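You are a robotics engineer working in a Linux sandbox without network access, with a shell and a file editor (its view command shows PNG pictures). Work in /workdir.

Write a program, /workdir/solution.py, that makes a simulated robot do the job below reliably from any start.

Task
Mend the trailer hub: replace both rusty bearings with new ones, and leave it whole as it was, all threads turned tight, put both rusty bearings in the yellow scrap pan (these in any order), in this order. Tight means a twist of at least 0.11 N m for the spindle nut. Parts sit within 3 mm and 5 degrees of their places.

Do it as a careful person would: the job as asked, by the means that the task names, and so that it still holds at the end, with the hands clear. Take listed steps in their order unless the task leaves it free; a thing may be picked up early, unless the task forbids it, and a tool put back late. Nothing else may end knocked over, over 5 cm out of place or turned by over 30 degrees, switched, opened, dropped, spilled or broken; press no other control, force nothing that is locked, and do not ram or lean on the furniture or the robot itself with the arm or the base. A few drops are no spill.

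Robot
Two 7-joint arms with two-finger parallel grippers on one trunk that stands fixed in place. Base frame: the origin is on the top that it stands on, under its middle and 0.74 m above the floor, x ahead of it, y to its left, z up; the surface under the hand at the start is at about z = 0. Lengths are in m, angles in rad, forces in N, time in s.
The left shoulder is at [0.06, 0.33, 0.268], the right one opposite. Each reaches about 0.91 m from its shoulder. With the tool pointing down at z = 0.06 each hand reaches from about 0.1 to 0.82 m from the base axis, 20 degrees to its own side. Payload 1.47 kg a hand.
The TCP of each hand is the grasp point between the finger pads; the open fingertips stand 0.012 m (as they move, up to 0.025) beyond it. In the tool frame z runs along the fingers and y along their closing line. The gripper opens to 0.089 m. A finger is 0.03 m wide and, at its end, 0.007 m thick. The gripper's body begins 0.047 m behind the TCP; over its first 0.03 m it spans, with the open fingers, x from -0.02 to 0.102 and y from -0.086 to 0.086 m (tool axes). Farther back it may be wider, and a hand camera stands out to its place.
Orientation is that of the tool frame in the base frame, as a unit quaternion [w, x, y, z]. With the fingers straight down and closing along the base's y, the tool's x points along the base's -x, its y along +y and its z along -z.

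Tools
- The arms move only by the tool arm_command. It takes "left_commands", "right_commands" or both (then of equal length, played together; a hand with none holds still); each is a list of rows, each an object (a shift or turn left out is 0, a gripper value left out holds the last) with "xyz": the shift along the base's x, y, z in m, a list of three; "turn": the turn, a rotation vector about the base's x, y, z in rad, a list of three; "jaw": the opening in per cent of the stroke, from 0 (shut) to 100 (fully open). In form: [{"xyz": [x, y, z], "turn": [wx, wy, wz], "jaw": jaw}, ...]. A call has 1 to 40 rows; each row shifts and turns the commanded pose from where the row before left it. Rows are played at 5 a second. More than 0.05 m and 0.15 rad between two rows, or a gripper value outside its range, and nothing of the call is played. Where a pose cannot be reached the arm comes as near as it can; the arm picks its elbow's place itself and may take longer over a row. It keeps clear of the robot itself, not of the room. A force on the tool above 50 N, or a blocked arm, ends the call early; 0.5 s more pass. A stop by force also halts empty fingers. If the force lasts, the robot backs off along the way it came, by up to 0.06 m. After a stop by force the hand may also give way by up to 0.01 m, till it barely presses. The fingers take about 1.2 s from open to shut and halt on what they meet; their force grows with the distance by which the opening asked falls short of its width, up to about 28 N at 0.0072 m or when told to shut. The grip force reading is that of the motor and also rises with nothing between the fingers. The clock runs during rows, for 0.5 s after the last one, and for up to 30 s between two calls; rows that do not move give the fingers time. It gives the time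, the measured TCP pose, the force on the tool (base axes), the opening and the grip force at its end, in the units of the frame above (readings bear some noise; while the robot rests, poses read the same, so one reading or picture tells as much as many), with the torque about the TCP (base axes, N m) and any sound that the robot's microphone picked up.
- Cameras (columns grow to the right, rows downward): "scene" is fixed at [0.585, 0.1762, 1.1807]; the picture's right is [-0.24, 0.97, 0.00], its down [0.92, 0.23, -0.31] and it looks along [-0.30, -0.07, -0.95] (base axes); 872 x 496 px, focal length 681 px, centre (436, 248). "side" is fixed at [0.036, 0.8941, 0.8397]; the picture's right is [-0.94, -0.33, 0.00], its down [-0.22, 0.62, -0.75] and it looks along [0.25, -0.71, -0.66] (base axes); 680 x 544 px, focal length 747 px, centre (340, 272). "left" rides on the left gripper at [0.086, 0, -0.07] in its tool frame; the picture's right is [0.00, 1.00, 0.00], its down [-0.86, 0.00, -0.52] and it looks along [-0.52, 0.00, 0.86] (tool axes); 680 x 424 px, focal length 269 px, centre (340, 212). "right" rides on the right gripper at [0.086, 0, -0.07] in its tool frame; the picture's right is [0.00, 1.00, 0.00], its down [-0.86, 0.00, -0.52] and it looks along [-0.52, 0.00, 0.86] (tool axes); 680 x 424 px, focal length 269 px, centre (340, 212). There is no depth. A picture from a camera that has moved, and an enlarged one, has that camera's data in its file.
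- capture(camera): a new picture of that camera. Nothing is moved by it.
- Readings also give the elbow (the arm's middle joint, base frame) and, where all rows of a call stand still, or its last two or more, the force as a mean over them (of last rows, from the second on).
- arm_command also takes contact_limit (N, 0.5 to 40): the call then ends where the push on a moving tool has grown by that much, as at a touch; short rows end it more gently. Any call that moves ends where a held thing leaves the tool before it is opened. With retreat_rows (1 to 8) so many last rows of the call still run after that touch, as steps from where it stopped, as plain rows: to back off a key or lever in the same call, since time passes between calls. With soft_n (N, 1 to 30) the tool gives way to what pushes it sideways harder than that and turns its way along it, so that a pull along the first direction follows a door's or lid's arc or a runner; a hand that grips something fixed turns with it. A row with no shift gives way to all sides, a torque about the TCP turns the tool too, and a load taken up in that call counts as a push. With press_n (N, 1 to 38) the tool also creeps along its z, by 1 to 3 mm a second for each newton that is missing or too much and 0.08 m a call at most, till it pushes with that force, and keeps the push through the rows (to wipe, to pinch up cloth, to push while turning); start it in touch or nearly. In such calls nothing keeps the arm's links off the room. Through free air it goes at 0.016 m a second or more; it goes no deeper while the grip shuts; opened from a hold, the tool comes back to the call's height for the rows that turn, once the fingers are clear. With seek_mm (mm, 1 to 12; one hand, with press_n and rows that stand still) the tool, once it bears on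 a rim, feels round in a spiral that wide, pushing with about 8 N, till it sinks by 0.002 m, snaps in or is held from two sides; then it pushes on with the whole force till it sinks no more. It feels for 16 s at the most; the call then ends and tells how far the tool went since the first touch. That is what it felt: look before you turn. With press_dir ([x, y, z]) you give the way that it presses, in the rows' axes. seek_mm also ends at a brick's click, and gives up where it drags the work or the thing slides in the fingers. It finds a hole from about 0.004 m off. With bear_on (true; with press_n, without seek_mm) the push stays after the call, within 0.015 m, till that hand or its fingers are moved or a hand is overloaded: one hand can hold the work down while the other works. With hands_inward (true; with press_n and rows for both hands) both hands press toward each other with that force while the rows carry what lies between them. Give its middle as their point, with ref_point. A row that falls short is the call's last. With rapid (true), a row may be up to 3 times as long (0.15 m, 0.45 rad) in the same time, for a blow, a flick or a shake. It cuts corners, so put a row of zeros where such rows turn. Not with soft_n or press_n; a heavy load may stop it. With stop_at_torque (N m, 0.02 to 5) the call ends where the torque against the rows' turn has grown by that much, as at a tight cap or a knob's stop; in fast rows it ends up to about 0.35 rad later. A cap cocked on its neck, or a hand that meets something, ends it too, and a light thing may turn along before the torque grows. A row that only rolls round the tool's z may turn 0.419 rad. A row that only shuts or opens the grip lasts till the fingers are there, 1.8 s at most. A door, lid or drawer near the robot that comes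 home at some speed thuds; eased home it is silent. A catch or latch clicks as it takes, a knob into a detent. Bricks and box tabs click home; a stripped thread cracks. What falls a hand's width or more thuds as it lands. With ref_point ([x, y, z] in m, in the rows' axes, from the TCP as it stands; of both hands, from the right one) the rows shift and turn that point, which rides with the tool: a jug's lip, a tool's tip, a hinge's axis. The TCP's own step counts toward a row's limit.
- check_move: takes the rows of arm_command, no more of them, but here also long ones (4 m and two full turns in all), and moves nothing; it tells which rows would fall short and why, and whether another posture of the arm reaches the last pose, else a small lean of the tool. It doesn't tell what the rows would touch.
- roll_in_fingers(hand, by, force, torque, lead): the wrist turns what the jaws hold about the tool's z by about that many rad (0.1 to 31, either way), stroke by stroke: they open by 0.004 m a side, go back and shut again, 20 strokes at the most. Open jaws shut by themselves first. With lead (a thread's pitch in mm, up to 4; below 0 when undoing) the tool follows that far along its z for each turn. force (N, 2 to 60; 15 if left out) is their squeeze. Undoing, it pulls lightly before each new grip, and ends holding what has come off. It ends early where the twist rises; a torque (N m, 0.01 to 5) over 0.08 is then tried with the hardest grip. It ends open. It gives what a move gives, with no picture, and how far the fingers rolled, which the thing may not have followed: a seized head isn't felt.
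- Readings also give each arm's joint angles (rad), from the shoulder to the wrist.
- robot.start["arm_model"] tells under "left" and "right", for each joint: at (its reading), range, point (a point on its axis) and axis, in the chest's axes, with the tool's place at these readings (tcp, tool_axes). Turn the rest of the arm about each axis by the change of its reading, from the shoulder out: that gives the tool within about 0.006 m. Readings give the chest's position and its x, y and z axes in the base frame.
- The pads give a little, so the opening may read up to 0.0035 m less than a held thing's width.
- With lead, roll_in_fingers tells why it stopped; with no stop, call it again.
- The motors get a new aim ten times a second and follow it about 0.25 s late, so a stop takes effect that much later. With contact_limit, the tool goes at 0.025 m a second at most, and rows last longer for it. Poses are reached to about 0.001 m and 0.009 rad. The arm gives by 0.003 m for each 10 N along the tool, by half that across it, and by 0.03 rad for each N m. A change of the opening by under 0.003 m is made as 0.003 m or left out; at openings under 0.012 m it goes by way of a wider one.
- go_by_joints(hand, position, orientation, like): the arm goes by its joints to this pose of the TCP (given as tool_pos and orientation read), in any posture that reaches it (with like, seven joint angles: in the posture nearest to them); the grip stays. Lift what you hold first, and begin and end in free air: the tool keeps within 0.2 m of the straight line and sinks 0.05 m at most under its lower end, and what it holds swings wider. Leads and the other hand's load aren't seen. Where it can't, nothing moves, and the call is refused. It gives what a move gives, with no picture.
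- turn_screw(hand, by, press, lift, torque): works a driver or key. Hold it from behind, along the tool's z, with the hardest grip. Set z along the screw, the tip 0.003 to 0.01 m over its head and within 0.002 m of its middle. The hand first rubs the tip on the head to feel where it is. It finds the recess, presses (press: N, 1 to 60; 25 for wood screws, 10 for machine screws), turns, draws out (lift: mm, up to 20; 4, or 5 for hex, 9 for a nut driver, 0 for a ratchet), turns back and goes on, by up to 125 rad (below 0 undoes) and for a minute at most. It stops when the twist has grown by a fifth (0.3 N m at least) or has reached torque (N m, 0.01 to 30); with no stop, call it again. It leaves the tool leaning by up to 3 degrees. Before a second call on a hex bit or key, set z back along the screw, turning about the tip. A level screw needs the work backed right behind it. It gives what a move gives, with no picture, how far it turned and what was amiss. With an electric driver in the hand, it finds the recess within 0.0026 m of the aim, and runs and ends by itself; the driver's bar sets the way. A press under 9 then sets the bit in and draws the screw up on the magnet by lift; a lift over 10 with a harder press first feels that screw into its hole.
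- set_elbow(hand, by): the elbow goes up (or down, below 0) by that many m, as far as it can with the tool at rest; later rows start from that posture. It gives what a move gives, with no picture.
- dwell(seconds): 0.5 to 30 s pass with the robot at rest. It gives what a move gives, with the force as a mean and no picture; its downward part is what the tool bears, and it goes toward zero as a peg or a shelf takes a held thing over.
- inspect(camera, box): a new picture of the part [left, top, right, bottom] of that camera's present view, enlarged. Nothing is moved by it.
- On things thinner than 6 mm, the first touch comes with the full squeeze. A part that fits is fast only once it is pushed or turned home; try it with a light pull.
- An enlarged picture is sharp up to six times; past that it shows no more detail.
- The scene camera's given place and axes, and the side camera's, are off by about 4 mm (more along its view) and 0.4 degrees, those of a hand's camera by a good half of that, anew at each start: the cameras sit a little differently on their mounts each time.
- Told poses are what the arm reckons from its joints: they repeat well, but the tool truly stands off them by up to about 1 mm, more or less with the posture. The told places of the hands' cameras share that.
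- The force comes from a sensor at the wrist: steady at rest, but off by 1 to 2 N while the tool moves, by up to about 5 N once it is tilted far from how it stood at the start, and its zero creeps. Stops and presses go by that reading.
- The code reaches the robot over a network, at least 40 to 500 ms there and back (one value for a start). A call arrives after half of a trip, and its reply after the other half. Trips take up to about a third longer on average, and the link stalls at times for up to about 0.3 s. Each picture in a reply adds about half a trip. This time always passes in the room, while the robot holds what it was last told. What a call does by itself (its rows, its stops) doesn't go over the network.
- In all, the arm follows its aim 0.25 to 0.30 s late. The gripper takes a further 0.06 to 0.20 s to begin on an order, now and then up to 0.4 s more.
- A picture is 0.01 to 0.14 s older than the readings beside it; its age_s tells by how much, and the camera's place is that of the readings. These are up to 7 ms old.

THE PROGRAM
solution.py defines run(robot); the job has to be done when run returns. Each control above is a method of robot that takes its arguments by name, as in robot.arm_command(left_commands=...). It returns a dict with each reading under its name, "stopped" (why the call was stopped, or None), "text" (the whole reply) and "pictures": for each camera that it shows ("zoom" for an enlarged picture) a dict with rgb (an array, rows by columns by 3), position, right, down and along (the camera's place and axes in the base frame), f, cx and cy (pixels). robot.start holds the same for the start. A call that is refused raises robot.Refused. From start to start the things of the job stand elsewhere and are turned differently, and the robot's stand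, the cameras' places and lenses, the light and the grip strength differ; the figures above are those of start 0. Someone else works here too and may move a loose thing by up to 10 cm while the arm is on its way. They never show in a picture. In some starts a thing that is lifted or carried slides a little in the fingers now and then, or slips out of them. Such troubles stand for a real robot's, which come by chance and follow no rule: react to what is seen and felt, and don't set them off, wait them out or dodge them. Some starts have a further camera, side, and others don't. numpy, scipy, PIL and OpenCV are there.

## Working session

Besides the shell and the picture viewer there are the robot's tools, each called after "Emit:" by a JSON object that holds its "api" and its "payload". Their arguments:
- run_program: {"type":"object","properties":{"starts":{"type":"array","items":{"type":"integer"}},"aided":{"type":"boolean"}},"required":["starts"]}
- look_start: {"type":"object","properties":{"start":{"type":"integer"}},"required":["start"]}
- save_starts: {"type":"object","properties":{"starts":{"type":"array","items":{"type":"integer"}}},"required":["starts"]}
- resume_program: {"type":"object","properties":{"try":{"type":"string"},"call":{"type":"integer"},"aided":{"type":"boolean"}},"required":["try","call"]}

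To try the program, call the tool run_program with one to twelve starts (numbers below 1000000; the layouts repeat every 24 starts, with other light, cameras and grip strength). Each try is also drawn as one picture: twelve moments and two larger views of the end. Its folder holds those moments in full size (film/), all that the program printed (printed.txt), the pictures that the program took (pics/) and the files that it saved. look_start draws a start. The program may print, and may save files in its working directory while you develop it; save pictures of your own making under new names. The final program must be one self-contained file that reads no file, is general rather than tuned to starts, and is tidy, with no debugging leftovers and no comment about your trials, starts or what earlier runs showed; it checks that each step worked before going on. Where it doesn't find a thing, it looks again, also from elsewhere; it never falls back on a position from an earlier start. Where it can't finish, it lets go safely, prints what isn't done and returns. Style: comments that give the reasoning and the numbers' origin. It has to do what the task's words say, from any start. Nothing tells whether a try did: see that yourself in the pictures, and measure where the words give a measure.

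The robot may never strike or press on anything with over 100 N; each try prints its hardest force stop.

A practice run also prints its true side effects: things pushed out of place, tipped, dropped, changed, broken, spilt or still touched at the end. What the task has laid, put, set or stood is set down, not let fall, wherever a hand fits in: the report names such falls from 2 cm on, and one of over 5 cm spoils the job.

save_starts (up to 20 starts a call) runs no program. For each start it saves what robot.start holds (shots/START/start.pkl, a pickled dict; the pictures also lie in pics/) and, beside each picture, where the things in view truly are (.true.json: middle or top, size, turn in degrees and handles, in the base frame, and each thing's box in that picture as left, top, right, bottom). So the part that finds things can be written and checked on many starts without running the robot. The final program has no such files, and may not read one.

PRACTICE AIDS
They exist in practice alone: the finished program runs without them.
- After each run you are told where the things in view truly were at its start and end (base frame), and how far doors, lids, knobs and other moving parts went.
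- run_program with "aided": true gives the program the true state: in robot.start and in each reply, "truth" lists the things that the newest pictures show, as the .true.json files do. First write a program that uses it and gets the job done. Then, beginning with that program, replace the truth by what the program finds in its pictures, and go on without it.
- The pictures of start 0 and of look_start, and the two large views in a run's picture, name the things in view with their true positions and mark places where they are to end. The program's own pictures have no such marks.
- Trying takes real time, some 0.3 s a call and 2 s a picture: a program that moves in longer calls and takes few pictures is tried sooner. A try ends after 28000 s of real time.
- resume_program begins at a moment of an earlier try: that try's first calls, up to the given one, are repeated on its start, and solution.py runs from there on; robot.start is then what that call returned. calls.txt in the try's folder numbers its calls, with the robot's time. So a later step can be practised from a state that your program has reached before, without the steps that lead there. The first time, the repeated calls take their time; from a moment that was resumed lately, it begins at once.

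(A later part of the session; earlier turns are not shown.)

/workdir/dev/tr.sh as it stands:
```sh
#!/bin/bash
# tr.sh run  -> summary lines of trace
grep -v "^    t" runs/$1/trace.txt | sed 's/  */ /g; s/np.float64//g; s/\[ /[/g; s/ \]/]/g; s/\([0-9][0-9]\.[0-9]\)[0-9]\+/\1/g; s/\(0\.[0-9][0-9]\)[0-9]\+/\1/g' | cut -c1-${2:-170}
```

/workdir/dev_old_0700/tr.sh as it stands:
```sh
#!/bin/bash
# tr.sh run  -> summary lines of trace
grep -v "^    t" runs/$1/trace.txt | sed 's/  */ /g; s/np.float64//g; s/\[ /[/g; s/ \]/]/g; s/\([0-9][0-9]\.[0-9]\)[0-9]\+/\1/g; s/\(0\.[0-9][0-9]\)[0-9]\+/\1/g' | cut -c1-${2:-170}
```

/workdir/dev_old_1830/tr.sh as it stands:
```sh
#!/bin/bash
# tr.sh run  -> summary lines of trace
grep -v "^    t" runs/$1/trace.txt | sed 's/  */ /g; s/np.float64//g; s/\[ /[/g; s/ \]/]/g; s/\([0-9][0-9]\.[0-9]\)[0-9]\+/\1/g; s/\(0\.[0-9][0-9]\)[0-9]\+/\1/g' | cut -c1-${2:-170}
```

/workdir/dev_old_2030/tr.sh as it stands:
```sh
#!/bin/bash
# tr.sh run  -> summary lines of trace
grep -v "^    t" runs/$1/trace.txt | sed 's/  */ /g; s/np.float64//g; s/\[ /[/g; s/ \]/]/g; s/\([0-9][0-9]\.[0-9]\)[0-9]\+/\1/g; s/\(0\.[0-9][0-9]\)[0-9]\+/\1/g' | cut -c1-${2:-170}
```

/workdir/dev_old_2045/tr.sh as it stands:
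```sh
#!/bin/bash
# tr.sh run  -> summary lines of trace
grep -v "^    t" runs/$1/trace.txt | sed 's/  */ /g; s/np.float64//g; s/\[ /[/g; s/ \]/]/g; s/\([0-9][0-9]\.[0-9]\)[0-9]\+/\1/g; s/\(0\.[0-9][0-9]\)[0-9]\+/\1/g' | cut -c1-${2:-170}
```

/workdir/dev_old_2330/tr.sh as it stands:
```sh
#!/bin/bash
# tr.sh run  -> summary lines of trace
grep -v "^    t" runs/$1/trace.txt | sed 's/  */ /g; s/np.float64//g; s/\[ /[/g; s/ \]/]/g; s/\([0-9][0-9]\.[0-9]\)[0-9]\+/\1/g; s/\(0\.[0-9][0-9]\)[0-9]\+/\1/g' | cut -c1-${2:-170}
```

Emit:
{"api": "run_program", "payload": {"starts": [210,143,144,145,146,147,148,149,150,151,152,153], "aided": true}}

```text
start 210: the program ran to its end; ended at 2500 s after 1289 calls; force stops 0; side effects: none; picture: runs/044_start210/film.png
truly, at the start (base frame, m): new blue bearing middle [0.161, 0.005, 0.02], turned 64.0 degrees; new blue bearing middle [0.254, -0.168, 0.024], turned -143.0 degrees; hub body middle [0.24, 0.35, 0.1], turned -90.0 degrees; dust cap middle [0.24, 0.35, 0.144], turned -90.0 degrees; yellow scrap pan inside top [0.54, -0.17, 0.004], turned -90.0 degrees; hub board middle [0.28, 0.1, 0.009], turned -90.0 degrees
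truly, at the end (base frame, m): new blue bearing middle [0.24, 0.351, 0.076], turned -165.0 degrees; new blue bearing middle [0.24, 0.35, 0.128], turned -69.0 degrees; hub body middle [0.24, 0.35, 0.1], turned -90.0 degrees; thrust washer middle [0.241, 0.35, 0.14], turned 160.0 degrees; spindle nut middle [0.24, 0.35, 0.151], turned -82.0 degrees; dust cap middle [0.24, 0.35, 0.144], turned -103.0 degrees; rusty bearing middle [0.54, -0.138, 0.013], turned 85.0 degrees; rusty bearing middle [0.541, -0.194, 0.013], turned -105.0 degrees; yellow scrap pan inside top [0.54, -0.17, 0.004], turned -90.0 degrees
Trouble: dropped on purpose.
Trouble: dropped on purpose.
Trouble: dropped on purpose.
Trouble: dropped on purpose.
Trouble: the washer left the fingers.
The hub is mended and both rusty bearings are in the pan.

start 143: the program ran to its end; ended at 2469 s after 1301 calls; force stops 0; side effects: none; picture: runs/044_start143/film.png
truly, at the start (base frame, m): new blue bearing middle [0.236, -0.004, 0.026], turned -24.0 degrees; new blue bearing middle [0.205, -0.223, 0.024], turned -36.0 degrees; hub body middle [0.24, 0.25, 0.1], turned -90.0 degrees; dust cap middle [0.24, 0.25, 0.144], turned -90.0 degrees; yellow scrap pan inside top [0.54, -0.27, 0.004], turned -90.0 degrees; hub leaflet middle [0.561, 0.175, 0.133], turned -81.0 degrees; hub board middle [0.28, 0.0, 0.009], turned -90.0 degrees; axle stand middle [0.24, 0.25, 0.085], turned -90.0 degrees; charger switch middle [0.88, 0.102, 0.387], turned to -0.0 degrees (shut 0.0, open 50.0); yellow scrap pan middle [0.54, -0.27, 0.014], turned -90.0 degrees
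truly, at the end (base frame, m): new blue bearing middle [0.242, 0.249, 0.076], turned -117.0 degrees; new blue bearing middle [0.241, 0.249, 0.128], turned 54.0 degrees; hub body middle [0.242, 0.249, 0.1], turned -90.0 degrees; thrust washer middle [0.241, 0.249, 0.14], turned 76.0 degrees; spindle nut middle [0.241, 0.249, 0.15], turned -9.0 degrees; dust cap middle [0.242, 0.249, 0.144], turned -45.0 degrees; rusty bearing middle [0.542, -0.292, 0.013], turned -105.0 degrees; rusty bearing middle [0.54, -0.238, 0.013], turned -70.0 degrees; yellow scrap pan inside top [0.54, -0.27, 0.004], turned -90.0 degrees
truly, parts that move: charger switch turns from 0 (shut) to 50 (open) degrees: -0 at the start, -0 to -0 on the way, -0 at the end
Trouble: dropped on purpose.
Trouble: dropped on purpose.
Trouble: dropped on purpose.
Trouble: dropped on purpose.
Trouble: the rusty outer bearing is not where it was.
The hub is mended and both rusty bearings are in the pan.

start 144: the program ran to its end; ended at 1766 s after 794 calls; force stops 0; side effects: none; picture: runs/044_start144/film.png
truly, at the start (base frame, m): new blue bearing middle [0.226, 0.197, 0.026], turned -138.0 degrees; new blue bearing middle [0.308, -0.186, 0.024], turned 92.0 degrees; hub body middle [0.24, 0.35, 0.1], turned -90.0 degrees; dust cap middle [0.24, 0.35, 0.144], turned -90.0 degrees; yellow scrap pan inside top [0.54, -0.17, 0.004], turned -90.0 degrees; hub leaflet middle [0.546, 0.211, 0.133], turned -100.0 degrees; hub board middle [0.28, 0.1, 0.009], turned -90.0 degrees
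truly, at the end (base frame, m): new blue bearing middle [0.241, 0.35, 0.076], turned -93.0 degrees; new blue bearing middle [0.24, 0.35, 0.128], turned 152.0 degrees; hub body middle [0.241, 0.351, 0.1], turned -90.0 degrees; thrust washer middle [0.241, 0.35, 0.14], turned -105.0 degrees; spindle nut middle [0.246, 0.241, 0.03], turned -96.0 degrees; dust cap middle [0.312, 0.004, 0.042], turned -73.0 degrees; rusty bearing middle [0.221, -0.122, 0.024], turned 150.0 degrees; rusty bearing middle [0.331, -0.123, 0.024], turned 72.0 degrees; yellow scrap pan inside top [0.54, -0.17, 0.004], turned -90.0 degrees
Trouble: dropped on purpose.
Trouble: dropped on purpose.
Trouble: dropped on purpose.
Trouble: dropped on purpose.
Trouble: no hand gets at the spindle nut.
Trouble: no hand gets at the spindle nut.
Trouble: no hand gets at the spindle nut.
Trouble: no hand gets at the spindle nut.
Trouble: no hand gets at the spindle nut.
Trouble: no hand gets at the spindle nut.
Trouble: no hand gets at the spindle nut.
Trouble: no hand gets at the spindle nut.
Giving up: no hand gets at the spindle nut.
Not done: fitting the spindle nut; fitting the dust cap; putting the rusty inner bearing in the pan; putting the rusty outer bearing in the pan; a last look at the pan, with the hands drawn back

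start 145: the program ran to its end; ended at 1143 s after 523 calls; force stops 0; side effects: none; picture: runs/044_start145/film.png
truly, at the start (base frame, m): new blue bearing middle [0.254, -0.175, 0.024], turned 45.0 degrees; new blue bearing middle [0.246, -0.062, 0.026], turned 108.0 degrees; hub body middle [0.24, 0.25, 0.1], turned -90.0 degrees; dust cap middle [0.24, 0.25, 0.144], turned -90.0 degrees; yellow scrap pan inside top [0.54, -0.27, 0.004], turned -90.0 degrees; hub leaflet middle [0.532, 0.238, 0.133], turned -82.0 degrees; axle stand middle [0.24, 0.25, 0.085], turned -90.0 degrees
truly, at the end (base frame, m): 
Trouble: the dust cap left the fingers.
Trouble: dropped on purpose.
Trouble: the left hand fell short of its place.
Trouble: the left hand fell short of its place.
Trouble: the left hand fell short of its place.
Trouble: the left hand fell short of its place.
Trouble: the left hand fell short of its place.
Trouble: the left hand fell short of its place.
Trouble: the left hand fell short of its place.
Trouble: the left hand fell short of its place.
Giving up: the left hand fell short of its place.
Not done: taking the rusty outer bearing off; taking the hub body off; taking the spacer off; taking the rusty inner bearing off; fitting the new inner bearing; fitting the spacer; fitting the hub body; fitting the new outer bearing; fitting the washer; fitting the spindle nut; fitting the dust cap; putting the rusty inner bearing in the pan; putting the rusty outer bearing in the pan; a last look at the pan, with the hands drawn back

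start 146: the program ran to its end; ended at 1739 s after 982 calls; force stops 0; side effects: none; picture: runs/044_start146/film.png
truly, at the start (base frame, m): new blue bearing middle [0.328, -0.108, 0.026], turned -158.0 degrees; new blue bearing middle [0.208, -0.092, 0.026], turned 151.0 degrees; hub body middle [0.24, 0.25, 0.1], turned -90.0 degrees; dust cap middle [0.24, 0.25, 0.144], turned -90.0 degrees; yellow scrap pan inside top [0.54, -0.27, 0.004], turned -90.0 degrees; hub leaflet middle [0.544, 0.214, 0.133], turned -85.0 degrees; axle stand middle [0.24, 0.25, 0.085], turned -90.0 degrees; hub board middle [0.28, 0.0, 0.009], turned -90.0 degrees; yellow scrap pan middle [0.54, -0.27, 0.014], turned -90.0 degrees
truly, at the end (base frame, m): new blue bearing middle [0.241, 0.25, 0.076], turned 113.0 degrees; new blue bearing middle [0.241, 0.25, 0.128], turned -150.0 degrees; hub body middle [0.241, 0.25, 0.1], turned -90.0 degrees; thrust washer middle [0.241, 0.25, 0.14], turned -45.0 degrees; spindle nut middle [0.24, 0.25, 0.151], turned -113.0 degrees; dust cap middle [0.241, 0.25, 0.144], turned -59.0 degrees; rusty bearing middle [0.542, -0.294, 0.013], turned -105.0 degrees; rusty bearing middle [0.54, -0.239, 0.013], turned -173.0 degrees; yellow scrap pan inside top [0.54, -0.27, 0.004], turned -90.0 degrees
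Trouble: dropped on purpose.
Trouble: dropped on purpose.
Trouble: dropped on purpose.
The hub is mended and both rusty bearings are in the pan.

start 147: the program ran to its end; ended at 2293 s after 1122 calls; force stops 0; side effects: none; picture: runs/044_start147/film.png
truly, at the start (base frame, m): new blue bearing middle [0.301, -0.25, 0.019], turned 41.0 degrees; new blue bearing middle [0.236, 0.12, 0.026], turned 89.0 degrees; hub body middle [0.24, 0.35, 0.1], turned -90.0 degrees; dust cap middle [0.24, 0.35, 0.144], turned -90.0 degrees; yellow scrap pan inside top [0.54, -0.17, 0.004], turned -90.0 degrees; axle stand middle [0.24, 0.35, 0.085], turned -90.0 degrees; hub leaflet middle [0.519, 0.245, 0.133], turned -93.0 degrees; hub board middle [0.28, 0.1, 0.009], turned -90.0 degrees
truly, at the end (base frame, m): new blue bearing middle [0.242, 0.35, 0.128], turned -152.0 degrees; new blue bearing middle [0.242, 0.35, 0.076], turned 143.0 degrees; hub body middle [0.241, 0.35, 0.1], turned -92.0 degrees; thrust washer middle [0.242, 0.35, 0.14], turned -35.0 degrees; spindle nut middle [0.241, 0.35, 0.15], turned 151.0 degrees; dust cap middle [0.241, 0.35, 0.144], turned -88.0 degrees; rusty bearing middle [0.54, -0.137, 0.013], turned 150.0 degrees; rusty bearing middle [0.539, -0.2, 0.013], turned -105.0 degrees; yellow scrap pan inside top [0.54, -0.17, 0.004], turned -90.0 degrees
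Trouble: dropped on purpose.
Trouble: dropped on purpose.
Trouble: dropped on purpose.
Trouble: dropped on purpose.
The hub is mended and both rusty bearings are in the pan.

start 148: the program ran to its end; ended at 2080 s after 895 calls; force stops 0; side effects: wj nut was dropped, not set down; wj inner was dropped, not set down; wj hub was dropped, not set down; wj spacer was dropped, not set down; picture: runs/044_start148/film.png
truly, at the start (base frame, m): new blue bearing middle [0.324, -0.109, 0.026], turned 103.0 degrees; new blue bearing middle [0.16, -0.278, 0.018], turned 17.0 degrees; hub body middle [0.24, 0.25, 0.1], turned -90.0 degrees; dust cap middle [0.24, 0.25, 0.144], turned -90.0 degrees; yellow scrap pan inside top [0.54, -0.27, 0.004], turned -90.0 degrees; axle stand middle [0.24, 0.25, 0.085], turned -90.0 degrees; hub leaflet middle [0.514, 0.078, 0.133], turned -88.0 degrees; hub board middle [0.28, 0.0, 0.009], turned -90.0 degrees
truly, at the end (base frame, m): new blue bearing middle [0.24, 0.249, 0.076], turned -12.0 degrees; new blue bearing middle [0.159, -0.278, 0.018], turned 18.0 degrees; brass spacer middle [0.406, 0.202, 0.017], turned 4.0 degrees; hub body middle [0.231, 0.099, 0.053], turned 61.0 degrees; thrust washer middle [0.252, 0.075, 0.02], turned -79.0 degrees; spindle nut middle [0.298, 0.024, 0.025], turned -180.0 degrees; dust cap middle [0.373, -0.019, 0.042], turned -109.0 degrees; rusty bearing middle [0.341, -0.18, 0.024], turned -89.0 degrees; rusty bearing middle [0.241, 0.027, 0.026], turned -91.0 degrees; yellow scrap pan inside top [0.54, -0.27, 0.004], turned -90.0 degrees
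Trouble: dropped on purpose.
Trouble: dropped on purpose.
Trouble: the right hand met something on its way.
Trouble: dropped on purpose.
Trouble: dropped on purpose.
Trouble: no hand gets at the spacer.
Trouble: no hand gets at the spacer.
Trouble: no hand gets at the spacer.
Trouble: no hand gets at the spacer.
Trouble: no hand gets at the spacer.
Trouble: no hand gets at the spacer.
Trouble: no hand gets at the spacer.
Trouble: no hand gets at the spacer.
Giving up: no hand gets at the spacer.
Not done: fitting the spacer; fitting the hub body; fitting the new outer bearing; fitting the washer; fitting the spindle nut; fitting the dust cap; putting the rusty inner bearing in the pan; putting the rusty outer bearing in the pan; a last look at the pan, with the hands drawn back

start 149: the program ran to its end; ended at 1458 s after 698 calls; force stops 0; side effects: none; picture: runs/044_start149/film.png
truly, at the start (base frame, m): new blue bearing middle [0.162, -0.064, 0.02], turned 101.0 degrees; new blue bearing middle [0.259, -0.083, 0.026], turned 110.0 degrees; hub body middle [0.24, 0.25, 0.1], turned -90.0 degrees; dust cap middle [0.24, 0.25, 0.144], turned -90.0 degrees; yellow scrap pan inside top [0.54, -0.27, 0.004], turned -90.0 degrees; hub board middle [0.28, 0.0, 0.009], turned -90.0 degrees; axle stand middle [0.24, 0.25, 0.085], turned -90.0 degrees; hub leaflet middle [0.548, 0.173, 0.133], turned -103.0 degrees
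truly, at the end (base frame, m): new blue bearing middle [0.24, 0.25, 0.076], turned 14.0 degrees; new blue bearing middle [0.259, -0.083, 0.026], turned 110.0 degrees; brass spacer middle [0.24, 0.25, 0.102], turned -105.0 degrees; hub body middle [0.264, 0.094, 0.053], turned 87.0 degrees; thrust washer middle [0.249, 0.148, 0.018], turned -169.0 degrees; spindle nut middle [0.339, 0.099, 0.025], turned 52.0 degrees; dust cap middle [0.339, 0.019, 0.042], turned -90.0 degrees; rusty bearing middle [0.341, -0.181, 0.024], turned -89.0 degrees; rusty bearing middle [0.261, -0.181, 0.024], turned -90.0 degrees; yellow scrap pan inside top [0.54, -0.27, 0.004], turned -90.0 degrees
Trouble: dropped on purpose.
Trouble: dropped on purpose.
Trouble: the right hand fell short of its place.
Trouble: the right hand fell short of its place.
Trouble: the right hand fell short of its place.
Trouble: the right hand fell short of its place.
Trouble: the right hand fell short of its place.
Trouble: the right hand fell short of its place.
Trouble: the right hand fell short of its place.
Giving up: the right hand fell short of its place.
Not done: fitting the hub body; fitting the new outer bearing; fitting the washer; fitting the spindle nut; fitting the dust cap; putting the rusty inner bearing in the pan; putting the rusty outer bearing in the pan; a last look at the pan, with the hands drawn back

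start 150: the program ran to its end; ended at 2340 s after 1188 calls; force stops 0; side effects: none; picture: runs/044_start150/film.png
truly, at the start (base frame, m): new blue bearing middle [0.187, -0.325, 0.024], turned 75.0 degrees; new blue bearing middle [0.316, -0.216, 0.024], turned -128.0 degrees; hub body middle [0.24, 0.25, 0.1], turned -90.0 degrees; dust cap middle [0.24, 0.25, 0.144], turned -90.0 degrees; yellow scrap pan inside top [0.54, -0.27, 0.004], turned -90.0 degrees; hub leaflet middle [0.551, 0.205, 0.133], turned -97.0 degrees; axle stand middle [0.24, 0.25, 0.085], turned -90.0 degrees; hub board middle [0.28, 0.0, 0.009], turned -90.0 degrees
truly, at the end (base frame, m): new blue bearing middle [0.241, 0.25, 0.128], turned 120.0 degrees; new blue bearing middle [0.241, 0.25, 0.076], turned -159.0 degrees; hub body middle [0.241, 0.25, 0.1], turned -90.0 degrees; thrust washer middle [0.241, 0.25, 0.14], turned 135.0 degrees; spindle nut middle [0.241, 0.25, 0.151], turned -2.0 degrees; dust cap middle [0.241, 0.25, 0.144], turned 34.0 degrees; rusty bearing middle [0.54, -0.291, 0.013], turned -167.0 degrees; rusty bearing middle [0.54, -0.236, 0.013], turned -60.0 degrees; yellow scrap pan inside top [0.54, -0.27, 0.004], turned -90.0 degrees
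Trouble: dropped on purpose.
Trouble: dropped on purpose.
Trouble: dropped on purpose.
Trouble: dropped on purpose.
The hub is mended and both rusty bearings are in the pan.

start 151: the program ran to its end; ended at 4508 s after 2015 calls; force stops 0; side effects: wj rusty outer on the floor; wj rusty outer was dropped, not set down; picture: runs/044_start151/film.png
truly, at the start (base frame, m): new blue bearing middle [0.336, -0.123, 0.026], turned 90.0 degrees; new blue bearing middle [0.202, -0.168, 0.024], turned 27.0 degrees; hub body middle [0.24, 0.25, 0.1], turned -90.0 degrees; dust cap middle [0.24, 0.25, 0.144], turned -90.0 degrees; yellow scrap pan inside top [0.54, -0.27, 0.004], turned -90.0 degrees; hub board middle [0.28, 0.0, 0.009], turned -90.0 degrees; hub leaflet middle [0.517, 0.187, 0.133], turned -86.0 degrees; axle stand middle [0.24, 0.25, 0.085], turned -90.0 degrees; yellow scrap pan middle [0.54, -0.27, 0.014], turned -90.0 degrees
truly, at the end (base frame, m): new blue bearing middle [0.336, -0.123, 0.026], turned 90.0 degrees; new blue bearing middle [0.202, -0.168, 0.024], turned 27.0 degrees; brass spacer middle [0.239, 0.25, 0.102], turned -89.0 degrees; hub body middle [0.239, 0.249, 0.1], turned -89.0 degrees; thrust washer middle [0.222, 0.098, 0.02], turned -90.0 degrees; spindle nut middle [0.248, 0.042, 0.025], turned -164.0 degrees; dust cap middle [0.299, 0.061, 0.042], turned -92.0 degrees; rusty bearing middle [-1.566, -0.198, -0.731], turned 79.0 degrees; yellow scrap pan inside top [0.54, -0.27, 0.004], turned -90.0 degrees
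Trouble: dropped on purpose.
Trouble: dropped on purpose.
Trouble: the rusty outer bearing is not to be found.
Trouble: the rusty outer bearing is not to be found.
Trouble: the rusty outer bearing is not to be found.
Trouble: the rusty outer bearing is not to be found.
Giving up: time.
Not done: taking the rusty outer bearing off; taking the hub body off; taking the spacer off; taking the rusty inner bearing off; fitting the new inner bearing; fitting the spacer; fitting the hub body; fitting the new outer bearing; fitting the washer; fitting the spindle nut; fitting the dust cap; putting the rusty inner bearing in the pan; putting the rusty outer bearing in the pan; a last look at the pan, with the hands drawn back

start 152: the program ran to its end; ended at 1969 s after 1044 calls; force stops 0; side effects: none; picture: runs/044_start152/film.png
truly, at the start (base frame, m): new blue bearing middle [0.201, -0.05, 0.026], turned -3.0 degrees; new blue bearing middle [0.331, -0.243, 0.024], turned 123.0 degrees; hub body middle [0.24, 0.25, 0.1], turned -90.0 degrees; dust cap middle [0.24, 0.25, 0.144], turned -90.0 degrees; yellow scrap pan inside top [0.54, -0.27, 0.004], turned -90.0 degrees; hub leaflet middle [0.539, 0.103, 0.133], turned -91.0 degrees; axle stand middle [0.24, 0.25, 0.085], turned -90.0 degrees; hub board middle [0.28, 0.0, 0.009], turned -90.0 degrees
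truly, at the end (base frame, m): new blue bearing middle [0.239, 0.249, 0.076], turned -9.0 degrees; new blue bearing middle [0.239, 0.249, 0.128], turned 153.0 degrees; hub body middle [0.24, 0.249, 0.1], turned -88.0 degrees; thrust washer middle [0.24, 0.249, 0.14], turned -46.0 degrees; spindle nut middle [0.239, 0.249, 0.151], turned -108.0 degrees; dust cap middle [0.24, 0.249, 0.144], turned -75.0 degrees; rusty bearing middle [0.542, -0.294, 0.013], turned -138.0 degrees; rusty bearing middle [0.542, -0.238, 0.013], turned 165.0 degrees; yellow scrap pan inside top [0.54, -0.27, 0.004], turned -90.0 degrees
Trouble: dropped on purpose.
Trouble: dropped on purpose.
Trouble: dropped on purpose.
Trouble: dropped on purpose.
Trouble: the spindle nut is not where it was.
The hub is mended and both rusty bearings are in the pan.

start 153: the program ran to its end; ended at 3743 s after 1605 calls; force stops 0; side effects: none; picture: runs/044_start153/film.png
truly, at the start (base frame, m): new blue bearing middle [0.207, 0.043, 0.026], turned 165.0 degrees; new blue bearing middle [0.223, -0.068, 0.026], turned 66.0 degrees; hub body middle [0.24, 0.3, 0.1], turned -90.0 degrees; dust cap middle [0.24, 0.3, 0.144], turned -90.0 degrees; yellow scrap pan inside top [0.54, -0.22, 0.004], turned -90.0 degrees; axle stand middle [0.24, 0.3, 0.085], turned -90.0 degrees; hub leaflet middle [0.514, 0.261, 0.133], turned -89.0 degrees; hub board middle [0.28, 0.05, 0.009], turned -90.0 degrees
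truly, at the end (base frame, m): new blue bearing middle [0.24, 0.299, 0.076], turned -104.0 degrees; new blue bearing middle [0.041, 0.048, 0.021], turned 133.0 degrees; brass spacer middle [0.24, 0.299, 0.102], turned -48.0 degrees; hub body middle [0.24, 0.299, 0.1], turned -90.0 degrees; thrust washer middle [0.257, -0.012, 0.02], turned -150.0 degrees; spindle nut middle [0.299, -0.053, 0.025], turned 71.0 degrees; dust cap middle [0.337, 0.028, 0.042], turned -90.0 degrees; rusty bearing middle [0.338, 0.147, 0.026], turned -150.0 degrees; rusty bearing middle [0.336, -0.172, 0.024], turned -119.0 degrees; yellow scrap pan inside top [0.54, -0.22, 0.004], turned -90.0 degrees
truly, parts that move: charger switch turns from 0 (shut) to 50 (open) degrees: -0 at the start, -0 to -0 on the way, -0 at the end
Trouble: dropped on purpose.
Trouble: the hub body left the fingers.
Trouble: the rusty inner bearing left the fingers.
Trouble: the hub body is not where it was.
Trouble: the hub body left the fingers.
Trouble: dropped on purpose.
Trouble: the new outer bearing is not to be found.
Trouble: the new outer bearing is not to be found.
Trouble: the left hand fell short of its place.
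Trouble: the left hand fell short of its place.
Trouble: the left hand fell short of its place.
Trouble: the left hand fell short of its place.
Trouble: the left hand fell short of its place.
Giving up: the left hand fell short of its place.
Not done: fitting the new outer bearing; fitting the washer; fitting the spindle nut; fitting the dust cap; putting the rusty inner bearing in the pan; putting the rusty outer bearing in the pan; a last look at the pan, with the hands drawn back
```

```bash
cd /workdir; for s in 145 149 153; do echo "=== $s"; f=runs/044_start$s/trace.txt; n=$(grep -n "TROUBLE.*fell short" $f | head -1 | cut -d: -f1); sed -n "$((n-12)),$((n+14))p" $f | grep -v "REVIEW\|TRUTH" | sed 's/  */ /g; s/F\[.*\] T[-0-9.]* //' | cut -c1-290; done
```

```text
=== 145
 check right [0.37 0.239 0.121] -0.0 0.0 right hand would fall short: row 37, 38 (row 37: the arm would meet the other arm; short by 0.004 m and 0.017 rad; no clear posture reaches the last pose from here; it does with the tool turned by [0.192, 0.192, 0.0] rad about the base axes)
 check right [0.377 0.264 0.113] -0.52 0.0 right hand would fall short: row 37, 38 (row 37: the arm would meet the other arm; short by 0.027 m and 0.07 rad; no clear posture reaches the last pose from here; it does with the tool turned by [0.244, 0.07, 0.0] rad about the base axes)
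 check right [0.397 0.239 0.138] -0.0 0.3 right hand would fall short: row 37, 38 (row 37: the arm would meet the other arm; short by 0.01 m and 0.035 rad; no clear posture reaches the last pose from here; it does with the tool turned by [0.175, 0.192, 0.052] rad about the base axes)
 CHOSE right [0.342 0.239 0.156] yaw -0.0 tilt 0.3 cost 3.69
 t1043/1282 r n40 d[ -33.1 725.3 -206.9] w2.68 -> [346.9 125.5 194.3] hd-0.43 w88.8 j[ 0.6 0.2 0.5 2. -0.4 0.9 -1.4] 
 t1045/1284 r n7 d[ -5.2 114.5 -33.5] w0.41 -> [340.8 239.7 160.7] hd-0.00 w88.8 j[ 0.8 0.6 0.5 1.5 -0.7 1.1 -1.6] 
 t1047/1285 r n2 d[ 1.5 -1.1 -4.9] w0.00 [8] -> [343.1 238.3 155.8] hd-0.00 w88.8 j[ 0.8 0.6 0.5 1.5 -0.7 1.1 -1.6] 
EXAMINED washer [420.483 238.59 10.004] [408.989 239.077 3.509] tilt 0.023 score 0.75 red 0.0 through 0.0
STEP taking the rusty outer bearing off
 t1062/1303 r n40 d[ 31.9 -724. 216.5] w-2.66 -> [ 373.1 -487.6 370.9] hd-2.71 w88.8 j[-0.2 -0.5 -0.2 2.1 -0.1 1.5 -0.8] 
 t1064/1305 r n7 d[ 5. -114.3 27.7] w-0.43 -> [ 377.4 -602.3 398.5] hd-3.14 w88.8 j[-0.3 -0.2 -0.4 1.7 -0.1 1.6 -0.7] 
 t1067/1308 l n25 d[-138.8 -348.7 -191.8] w-0.41 -> [325.7 464.8 332.6] hd2.98 w50.8 j[ 3.1 -1.9 0.1 2. 0.9 3. -2.6] ["left hand out of reach, approached as far as the arm can: row 11 (row 11: the arm would meet the robot's body; short by 0.01 m and 0.017 rad)"]
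TROUBLE the left hand fell short of its place
 t1071/1311 l n12 d[ 54.3 135.2 67.4] w0.16 -> [380.4 600.4 400.1] hd3.14 w50.8 j[ 2.9 -1.6 0.3 1.6 1.6 2.8 -1.8] 
 t1077/1320 l n25 d[-139.4 -349.7 -191. ] w-0.41 -> [326.9 464.9 331.3] hd2.98 w50.8 j[ 3.1 -1.9 0.1 2. 0.9 3. -2.6] ["left hand out of reach, approached as far as the arm can: row 11 (row 11: the arm would meet the robot's body; short by 0.01 m and 0.017 rad)"]
TROUBLE the left hand fell short of its place
 t1081/1324 l n12 d[ 53.1 135.1 68.7] w0.16 -> [380.4 599.9 400.3] hd3.14 w50.8 j[ 2.9 -1.6 0.3 1.6 1.6 2.8 -1.8] 
=== 149
 t1039/1518 l n13 d[ -0.3 -0.2 -37.6] w0.00 [8] -> [261.8 85.9 140.5] hd2.09 w73.7 j[ 0.6 -0.4 0.3 2.7 0.2 0.8 -0.3] 
 CHOSE left [0.262 0.085 0.141] yaw -2.09 tilt 0.0 cost 0.37
 t1045/1522 l n23 d[ 0.1 -0.6 35.9] w2.09 -> [262. 85.7 177. ] hd-2.09 w73.7 j[ 0.2 -0.6 0.7 2.6 0.4 1. 1.6] 
 t1048/1524 l n13 d[ -0.1 -0.4 -36. ] w0.00 [8] -> [261.7 85.8 140.1] hd-2.09 w73.7 j[ 0.2 -0.5 0.7 2.7 0.4 0.9 1.6] 
EXAMINED hub body [261.898 85.293 25. ] [264.564 93.551 53.574] tilt 2.188 score 0.37 red 0.0 through 0.0
 check left [0.257 0.114 0.05 ] 1.91 0.61 left hand would fall short: row 21 (row 21: the arm would meet the robot's body; short by 0.085 m and 0.0 rad; another posture of the arm reaches the last pose)
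 check left [0.256 0.115 0.052] 1.91 0.61 left hand would fall short: row 21 (row 21: the arm would meet the robot's body; short by 0.082 m and 0.0 rad; another posture of the arm reaches the last pose)
 check left [0.256 0.117 0.055] 1.91 0.61 left hand would fall short: row 21 (row 21: the arm would meet the robot's body; short by 0.08 m and 0.0 rad; another posture of the arm reaches the last pose)
 t1077/1562 l n34 d[118.3 514.2 259.9] w-1.05 -> [378.7 598.8 401.4] hd3.14 w73.7 j[ 0.1 -0.2 -0.7 1.7 -0.1 1.6 -0.6] 
 CHOSE right [0.257 0.114 0.05 ] yaw 1.91 tilt 0.61 cost 11.87
 t1086/1568 r n40 d[-139.7 700.3 -208.6] w-1.06 -> [238.5 99.3 191.8] hd2.03 w88.9 j[-0.8 -0.8 1.8 1.7 0.3 1.5 2.1] 
 t1088/1569 r n5 d[-14.7 73.7 -22.6] w-0.10 -> [226. 163.1 171.8] hd1.92 w88.9 j[-1.5 -0.6 2.8 1.4 -0.2 1.6 2.6] ['right hand out of reach, approached as far as the arm can: row 4 (row 4: the arm would meet the other arm; short by 0.01 m and 0.017 rad)']
TROUBLE the right hand fell short of its place
 ELBOW right [0.226 0.163 0.172] [ 0.063 -0.116 0.475] [-1.508 -0.632 2.827 1.377 -0.199 1.618 2.587]
 t1098/1577 r n40 d[ 142.9 -707.3 216.7] w1.06 -> [ 370.8 -543.3 390. ] hd3.05 w88.9 j[-1.7 1.3 2.4 1.8 -1.1 2.3 0.5] 
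 t1100/1578 r n4 d[ 11.3 -55.8 11.1] w0.09 -> [ 382. -599.3 401.2] hd3.14 w88.9 j[-1.6 1.3 2.4 1.6 -1.2 2.4 0.3] 
 ELBOW right [ 0.382 -0.599 0.401] [ 0.023 -0.392 0.557] [-2.721 0.312 2.227 1.717 -0.239 1.618 -0.478]
 t1106/1581 r n18 d[-282.1 -81. -0.9] w-1.44 -> [ 99.7 -680.3 400.2] hd1.70 w88.9 j[-2.8 1.1 2.4 1.8 -0.8 2.1 0.9] 
 JOINTS right [ 0.1 -0.68 0.4 ] [-1.408 -0.391 -0.037 1.93 -0.014 1.604 0.002]
 t1114/1586 r n18 d[280. 80.1 0. ] w1.44 -> [ 380.7 -600.6 399.6] hd-3.14 w88.9 j[-0.9 -0.2 0.2 1.7 0. 1.6 -0.7] 
=== 153
 t3252/3930 l n4 d[ -0. 0.1 -11.7] w0.00 [8] -> [109.9 -0.4 111. ] hd2.62 w56.1 j[ 0. -0.3 1.2 2.5 0.5 1.1 0.4] 
 CHOSE left [0.11 0.079 0.111] yaw -2.62 tilt 0.3 cost 1.08
 t3255/3932 l n12 d[-0.3 78.9 11.4] w1.04 -> [109.2 78.8 122.7] hd-2.62 w56.1 j[ 0.3 -0.9 0.8 2.9 1. 1.3 1. ] 
 t3257/3933 l n4 d[ 0.4 -0.3 -11.7] w0.00 [8] -> [110.2 78.4 110.8] hd-2.62 w56.1 j[ 0.3 -0.9 0.9 2.9 1. 1.2 0.9] 
EXAMINED new outer bearing [41.186 39.04 25. ] [42.064 47.924 20.126] tilt 1.565 score 0.51 red 0.0 through 0.0
 CHOSE left [0.057 0.062 0.031] yaw -2.39 tilt 0.6 cost 3.78
 ELBOW left [0.11 0.079 0.111] [-0.044 0.423 0.531] [ 0.859 -0.649 0.349 2.955 0.675 0.895 1.21 ]
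 t3271/3951 l n7 d[-30.7 4.1 13.2] w0.23 -> [ 79. 82.6 124.6] hd-2.39 w56.1 j[ 0.8 -0.9 0.3 3.1 1. 1.1 1.2] 
 t3274/3953 l n12 d[ 0.2 0.1 -34.6] w0.00 [8] -> [ 79.1 82.6 115.5] hd-2.39 w56.1 j[ 0.7 -0.9 0.4 3.1 1.1 1.1 1.1] 
 t3275/3954 l n1 d[0 0 0] w0.00 56.0 -> [ 79.1 82.6 115.5] hd-2.39 w56.1 j[ 0.7 -0.9 0.4 3.1 1.1 1.1 1.1] 
CONFIRM new outer bearing [43.43 49.271 20.462] [1.366 1.347 0.336] 0.77
 t3276/3955 l n10 d[ 1.5 1.4 -40.2] w0.00 [8] -> [ 79.1 82.6 115.5] hd-2.39 w56.1 j[ 0.7 -0.9 0.4 3.1 1.1 1.1 1.1] ["left hand out of reach, approached as far as the arm can: row 1 (row 1: the arm would meet the robot's body; short by 0.005 m and 0.0 rad)"]
TROUBLE the left hand fell short of its place
 t3285/3961 l n40 d[300.9 517.4 284.5] w-0.71 -> [380. 599.7 401.4] hd-3.14 w56.1 j[ 0.4 -0.3 -0.9 1.7 -0.2 1.6 -0.5] 
 t3286/3962 l n1 d[0 0 0] w0.00 -> [379.8 599.5 401.2] hd-3.14 w56.1 j[ 0.4 -0.3 -0.9 1.7 -0.2 1.6 -0.5] 
 ELBOW left [0.38 0.6 0.401] [0.038 0.363 0.563] [ 0.054 -0.223 -0.646 1.726 -0.129 1.597 -0.581]
 CHOSE left [0.112 0.01 0.095] yaw 2.62 tilt 0.3 cost 1.36
 t3298/3973 l n39 d[-268. -589.8 -278.6] w-0.52 -> [112.9 9.1 122.7] hd2.62 w56.1 j[ 0.5 -0.2 0.7 2.5 0.4 1.1 0.5] 
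 t3301/3975 l n10 d[ -1.1 0.7 -27.7] w0.00 [8] -> [112.4 10.6 94.9] hd2.62 w56.1 j[ 0.5 -0.1 0.8 2.5 0.4 1. 0.5] 
 CHOSE left [0.088 0.075 0.071] yaw 0.52 tilt 0.7 cost 0.98
 ELBOW left [0.113 0.011 0.095] [0.041 0.299 0.563] [ 0.525 -0.131 0.761 2.543 0.365 0.953 0.501]
```

```bash
cd /workdir; f=runs/044_start145/trace.txt; n=$(grep -n "DROP" $f | head -1 | cut -d: -f1); sed -n "$n,\$p" $f | grep -v "REVIEW\|check" | sed 's/  */ /g; s/F\[.*\] T[-0-9.]* //' | grep " l n\|JOINTS\|ELBOW\|EXAM\|CHOSE left\|TRUTH" | cut -c1-170 | head -90 | tail -52
```

```text
 CHOSE left [0.265 0.247 0.23 ] yaw -2.62 tilt 0.3 cost 0.35
 t645/892 l n12 d[-0. 22.6 0.3] w1.04 -> [264.5 246.6 229.1] hd-2.62 w50.8 j[-0.1 -0.7 0.2 2.6 0.3 1.5 0.5] 
EXAMINED washer [244.635 235.319 155. ] [246.436 249.795 135.453] tilt 0.132 score 0.22 red 0.57 through 0.35
 t655/905 l n24 d[115.5 353.4 170.9] w-0.52 -> [379.8 600.2 399.4] hd3.14 w50.8 j[-0.2 -0.2 -0.4 1.7 -0.1 1.6 -0.6] 
 CHOSE left [0.22 0.134 0.103] yaw 2.09 tilt 0.0 cost 0.5
 t664/916 l n34 d[-159.9 -466.5 -261.9] w-1.04 -> [220. 132.8 137.2] hd2.10 w50.8 j[ 0.5 -0.7 0.4 2.9 0.3 1. -0.4] 
 t667/918 l n12 d[ -0.1 0.9 -34.2] w0.00 [8] -> [220.1 134.2 102.7] hd2.10 w50.8 j[ 0.5 -0.6 0.4 2.9 0.3 0.8 -0.4] 
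 CHOSE left [0.208 0.114 0.1 ] yaw 1.05 tilt 0.3 cost 0.39
 t672/923 l n13 d[-11.7 -20.4 20.9] w-1.03 -> [208.5 113.1 123.9] hd1.05 w50.8 j[ 0.7 -0.5 0.5 2.8 -0. 1. -1. ] 
 t674/925 l n9 d[ -0.1 0.7 -24.4] w0.00 [8] -> [208.6 113.7 99.4] hd1.05 w50.8 j[ 0.6 -0.4 0.5 2.8 -0.1 0.9 -0.9] 
EXAMINED washer [219.934 133.747 25. ] [215.755 136.653 32.872] tilt 1.07 score 0.01 red 0.0 through 0.0
 CHOSE left [-0.052 0.268 0.109] yaw 0.52 tilt 0.3 cost 1.79
 t685/938 l n22 d[-260.5 154. 23.5] w-0.52 -> [-51.8 268.3 122.9] hd0.52 w50.8 j[ 1.8 -1.3 0.8 3. 0.6 1.6 -0.6] 
 t688/939 l n5 d[ -0.1 -0.6 -14.3] w0.00 [8] -> [-52.3 267.7 108.6] hd0.52 w50.8 j[ 1.9 -1.2 0.8 3. 0.6 1.5 -0.6] 
 CHOSE left [0.016 0.229 0.109] yaw 1.57 tilt 0.3 cost 2.41
 t692/942 l n12 d[ 68.1 -39.1 14.4] w1.05 -> [ 15.6 229. 122.6] hd1.57 w50.8 j[ 1.4 -1.2 0.5 3.1 0.5 1.6 -0.2] 
 t694/944 l n5 d[ 0.2 -0.4 -14. ] w0.00 [8] -> [ 15.4 228.4 109. ] hd1.57 w50.8 j[ 1.4 -1.2 0.6 3.1 0.5 1.5 -0.2] 
EXAMINED washer [ 15.823 306.827 25. ] [ 3.841 327.025 17.415] tilt 1.297 score 0.12 red 0.0 through 0.0
 CHOSE left [0.009 0.565 0.1 ] yaw -0.0 tilt 0.3 cost 0.43
 t710/960 l n30 d[ -6.6 336.6 14.1] w-1.56 -> [ 9.4 564.8 122.9] hd0.00 w50.8 j[ 3. -1.4 1.1 2.8 1.1 1.9 0.2] 
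 t712/961 l n8 d[ -0.6 0.2 -23.4] w0.00 [8] -> [ 8.4 565. 100.2] hd0.01 w50.8 j[ 3. -1.4 1.2 2.8 1.2 1.9 0.2] 
 CHOSE left [0.032 0.588 0.1 ] yaw -1.57 tilt 0.3 cost 0.3
 t719/967 l n18 d[23.4 23. 22.9] w-1.57 -> [ 32.2 587.1 122.7] hd-1.57 w50.8 j[ 3.1 -1.6 1.2 2.5 1. 2. -1.1] 
 t722/968 l n8 d[ -0.4 0.9 -23.2] w0.00 [8] -> [ 32.2 587.4 99.5] hd-1.57 w50.8 j[ 3.1 -1.7 1.3 2.5 1.1 2. -1.2] 
EXAMINED washer [ 31.835 564.988 25. ] [ 6.491 592.929 16.788] tilt 1.505 score -0.02 red 0.0 through 0.0
 t737/985 l n27 d[347.8 12.6 300.5] w-1.55 -> [379.8 599.4 400.9] hd3.14 w50.8 j[ 3.1 -1.5 0.4 1.6 1.4 2.7 -1.8] 
EXAMINED washer [240.994 250.74 155. ] [238.218 246.222 132.869] tilt 0.651 score 0.16 red 0.5 through 0.21
EXAMINED washer [242.813 205.777 88. ] [218.954 198.793 98.597] tilt 1.289 score 0.03 red 0.0 through 0.0
EXAMINED washer [285.957 252.56 88. ] [272.866 268.506 86.388] tilt 0.435 score -0.11 red 0.0 through 0.0
 ELBOW right [0.235 0.181 0.172] [ 0.128 -0.247 0.546] [0.613 0.209 0.581 2.059 0.185 0.731 2.096]
 ELBOW right [0.21 0.224 0.208] [ 0.159 -0.267 0.542] [ 0.166 0.291 1.073 2.117 0.613 0.522 -1.415]
EXAMINED washer [196.031 248.921 88. ] [192.869 237.153 67.773] tilt 0.553 score -0.0 red 0.0 through 0.0
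 ELBOW right [0.21 0.225 0.204] [ 0.134 -0.254 0.546] [ 0.447 0.216 0.768 2.101 0.78 0.578 -1.529]
 ELBOW right [0.253 0.271 0.204] [ 0.154 -0.211 0.524] [ 0.757 0.368 0.415 1.854 0.737 0.658 -1.504]
EXAMINED washer [239.174 295.703 88. ] [217.294 303.451 104.288] tilt 1.377 score 0.0 red 0.18 through 0.0
EXAMINED washer [420.483 238.59 10.004] [408.989 239.077 3.509] tilt 0.023 score 0.75 red 0.0 through 0.0
 t1067/1308 l n25 d[-138.8 -348.7 -191.8] w-0.41 -> [325.7 464.8 332.6] hd2.98 w50.8 j[ 3.1 -1.9 0.1 2. 0.9 3. -2.6] ["left hand out of reach, approached as far as the ar
 t1071/1311 l n12 d[ 54.3 135.2 67.4] w0.16 -> [380.4 600.4 400.1] hd3.14 w50.8 j[ 2.9 -1.6 0.3 1.6 1.6 2.8 -1.8] 
 t1077/1320 l n25 d[-139.4 -349.7 -191. ] w-0.41 -> [326.9 464.9 331.3] hd2.98 w50.8 j[ 3.1 -1.9 0.1 2. 0.9 3. -2.6] ["left hand out of reach, approached as far as the ar
 t1081/1324 l n12 d[ 53.1 135.1 68.7] w0.16 -> [380.4 599.9 400.3] hd3.14 w50.8 j[ 2.9 -1.6 0.3 1.6 1.6 2.8 -1.8] 
 t1087/1334 l n25 d[-139.4 -349.2 -191.2] w-0.41 -> [326.6 464.4 332.2] hd2.98 w50.8 j[ 3.1 -1.9 0.1 2. 0.9 3. -2.6] ["left hand out of reach, approached as far as the ar
 t1091/1338 l n12 d[ 53.4 135.6 67.8] w0.16 -> [379.5 600.8 399.5] hd-3.14 w50.8 j[ 2.9 -1.6 0.3 1.6 1.6 2.8 -1.8] 
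 t1097/1349 l n25 d[-138.5 -350.1 -190.4] w-0.41 -> [326.3 464.9 330.8] hd2.98 w50.8 j[ 3.1 -1.9 0.2 2. 0.9 3. -2.6] ["left hand out of reach, approached as far as the ar
 t1101/1353 l n12 d[ 53.7 135.1 69.2] w0.16 -> [380.1 600.5 400.2] hd3.14 w50.8 j[ 2.9 -1.6 0.3 1.6 1.6 2.8 -1.8] 
 t1107/1361 l n25 d[-139.1 -349.8 -191.1] w-0.41 -> [326.4 465.6 331.7] hd2.98 w50.8 j[ 3.1 -1.9 0.1 2. 0.9 3. -2.6] ["left hand out of reach, approached as far as the ar
 t1111/1365 l n12 d[ 53.6 134.4 68.3] w0.16 -> [381.4 599.1 400.3] hd3.14 w50.8 j[ 2.9 -1.6 0.3 1.6 1.6 2.8 -1.8] 
 t1117/1373 l n25 d[-140.4 -348.4 -191.2] w-0.41 -> [326.4 464.8 332.3] hd2.99 w50.8 j[ 3.1 -1.9 0.1 2. 0.9 3. -2.6] ["left hand out of reach, approached as far as the ar
 t1120/1377 l n12 d[ 53.6 135.2 67.7] w0.16 -> [380.5 599.9 399.5] hd3.14 w50.8 j[ 2.9 -1.6 0.3 1.6 1.6 2.8 -1.8] 
 t1126/1384 l n25 d[-139.5 -349.2 -190.4] w-0.41 -> [327.6 464.6 331.4] hd2.98 w50.8 j[ 3.1 -1.9 0.1 2. 0.9 3. -2.6] ["left hand out of reach, approached as far as the ar
 t1130/1387 l n12 d[ 52.4 135.4 68.6] w0.16 -> [379.4 599.7 399.9] hd3.14 w50.8 j[ 2.9 -1.6 0.3 1.6 1.6 2.8 -1.8] 
 t1136/1394 l n25 d[-138.4 -349. -190.8] w-0.41 -> [326.4 464.6 331.2] hd2.98 w50.8 j[ 3.1 -1.9 0.1 2. 0.9 3. -2.6] ["left hand out of reach, approached as far as the arm
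 t1140/1397 l n12 d[ 53.6 135.4 68.8] w0.16 -> [380.1 599.8 399.7] hd-3.14 w50.8 j[ 2.9 -1.6 0.3 1.6 1.6 2.8 -1.8] 
```

```bash
cd /workdir; for s in 144 148; do echo "== $s"; dev/tr.sh 044_start$s 200 | grep -v "ELBOW\|REVIEW" | awk '/DROP/{n=NR} {a[NR]=$0} END{for(i=n;i<n+26&&i<=NR;i++)print a[i]}'; done; f=runs/044_start148/trace.txt; n=$(grep -n "TROUBLE.*met some" $f | head -1 | cut -d: -f1); sed -n "$((n-7)),$((n+3))p" $f | sed 's/  */ /g' | cut -c1-290
```

```text
== 144
DROP spacer [254.2 352.7 191.7] 16
TROUBLE dropped on purpose
 TRUTH brass spacer (0.35, 0.37, 0.03) -96.0 0
ON SPINDLE? spacer 0.29 0.72 102.0
STAND [238.9 348.9] 0.54 [('rusty inner bearing', (76.0), 3.14, 0.83)]
 CHOSE left [0.30 0.36 0.11] yaw 3.14 tilt 0.3 cost 0.3
 CHOSE left [0.29 0.38 0.11] yaw -2.09 tilt 0.3 cost 0.35
EXAMINED spacer [284.2 361.3 42.] [272.7 347.4 58.2] tilt 1.556 score 0.17 red 0.01 through 0.19
 NEWCOMERS [[203.6 260.4 25.]
 [97.6 272.9 25.]
 [348.9 383.9 25.]]
 CHOSE left [0.34 0.38 0.10] yaw 3.14 tilt 0.0 cost 0.5
 CHOSE left [0.34 0.38 0.10] yaw -1.57 tilt 0.0 cost 0.19
EXAMINED spacer [348.9 383.9 25.] [352.9 377.5 32.3] tilt 0.00 score 0.83 red 0.0 through 0.0
STEP taking the rusty inner bearing off
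STAND [238.9 348.7] 0.54 [('rusty inner bearing', (76.0), 3.14, 0.84)]
ON SPINDLE? rusty inner bearing 0.84 0.12 76.0
 CHOSE left [0.23 0.34 0.09] yaw -1.57 tilt 0.78 cost 1.26
 CHOSE left [0.21 -0.11 0.04] yaw 2.61 tilt 0.78 cost 2.54
CONFIRM rusty inner bearing [219.2 -121.1 23.5] [-1.01 -0.24 -0.45] 0.92
 TRUTH rusty bearing (0.22, -0.12, 0.02) 150.0 0
STEP fitting the new inner bearing
STAND [238.8 349.1] 0.39 []
 ABSENT new inner bearing 0.16 0.47
 CHOSE left [0.21 0.19 0.04] yaw -2.36 tilt 0.78 cost 1.23
CONFIRM new inner bearing [225.0 196.6 25.8] [0.10 -1.036 -0.12] 0.95
== 148
DROP new inner bearing [247.8 208.6 179.1] 41
TROUBLE dropped on purpose
 TRUTH new blue bearing (0.41, 0.05, 0.01) 163.0 35
 TRUTH brass spacer (0.40, 0.20, 0.01) 4.0 88
 TRUTH hub leaflet (0.51, 0.07, 0.13) -88.0 0
ON SPINDLE? new inner bearing 0.11 0.53 76.0
STAND [240.1 249.1] 0.37 []
 CHOSE left [0.26 0.20 0.11] yaw 2.62 tilt 0.3 cost 0.3
 CHOSE left [0.24 0.19 0.11] yaw 1.57 tilt 0.3 cost 0.36
EXAMINED new inner bearing [247.1 217.9 40.] [248.9 224.3 49.7] tilt 1.389 score 0.06 red 0.0 through 0.22
 NEWCOMERS [[92.0 410.6 25.]
 [616.9 231.7 25.]
 [545.3 297.3 25.]
 [521.6 233.4 25.]
 [201.5 186.9 25.]
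 [456.2 200.7 25.]
 [270.8 187.5 25.]
 [502.3 165.7 25.]
 [435.7 159.3 25.]
 [546.9 83.4 25.]
 [408.2 60.8 25.]
 [470.6 39.3 25.]
 [578.8 78.2 25.]
 [508.5 55.6 25.]
 [597.3 32.6 25.]
 [449.6 -15.2 25.]
REVIEW spindle nut [2. 8. 0.] 0.56
REVIEW washer [-17. 4. 0.] 0.26
REVIEW rusty outer bearing [ 2. -5. 0.] 0.82
 CHOSE right [0.258 0.099 0.098] yaw -2.09 tilt 0.0 cost 0.5
 t698/981 r n40 d[-120.1 680.1 -228.6] w1.01 -> [259.6 80.8 171.4] hd-2.12 F[ 1.1 -0.1 -0.6] T-0.02 w88.9 j[ 0.5 0. 0.6 2.2 -0. 0.9 0.1] 
 t699/982 r n2 d[-3.2 17.9 -0. ] w0.03 -> [256.1 98.2 172.4] hd-2.09 F[ 0.9 -0.3 -0.6] T-0.02 w88.9 j[ 0.5 0.1 0.6 2.1 -0.1 0.9 0.1] 
 t704/989 r n25 d[ 1.8 0.5 -74.4] w0.00 [8] -> [257.6 99.7 117. ] hd-2.09 F[ 0.9 -0.5 1. ] T0.0 w88.9 j[ 0.6 0.2 0.6 2.2 -0.1 0.8 0.2] ["stopped in row 22 (right hand): the force on the tool changed by as much as was asked; the commanded pose now lies on the row's line, as far along as "]
TROUBLE the right hand met something on its way
 TRUTH hub body (0.231, 0.1, 0.053) 66.0 126
 TRUTH rusty bearing (0.24, 0.25, 0.076) -89.0 0
 t713/999 r n40 d[ 109.8 -627.9 261.2] w-0.94 -> [ 366.5 -528.7 379.4] hd-3.04 F[ 1.1 -0.2 -0.5] T-0.03 w88.9 j[-0.1 -0.4 -0.4 2. -0.2 1.6 -0.5] 
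```

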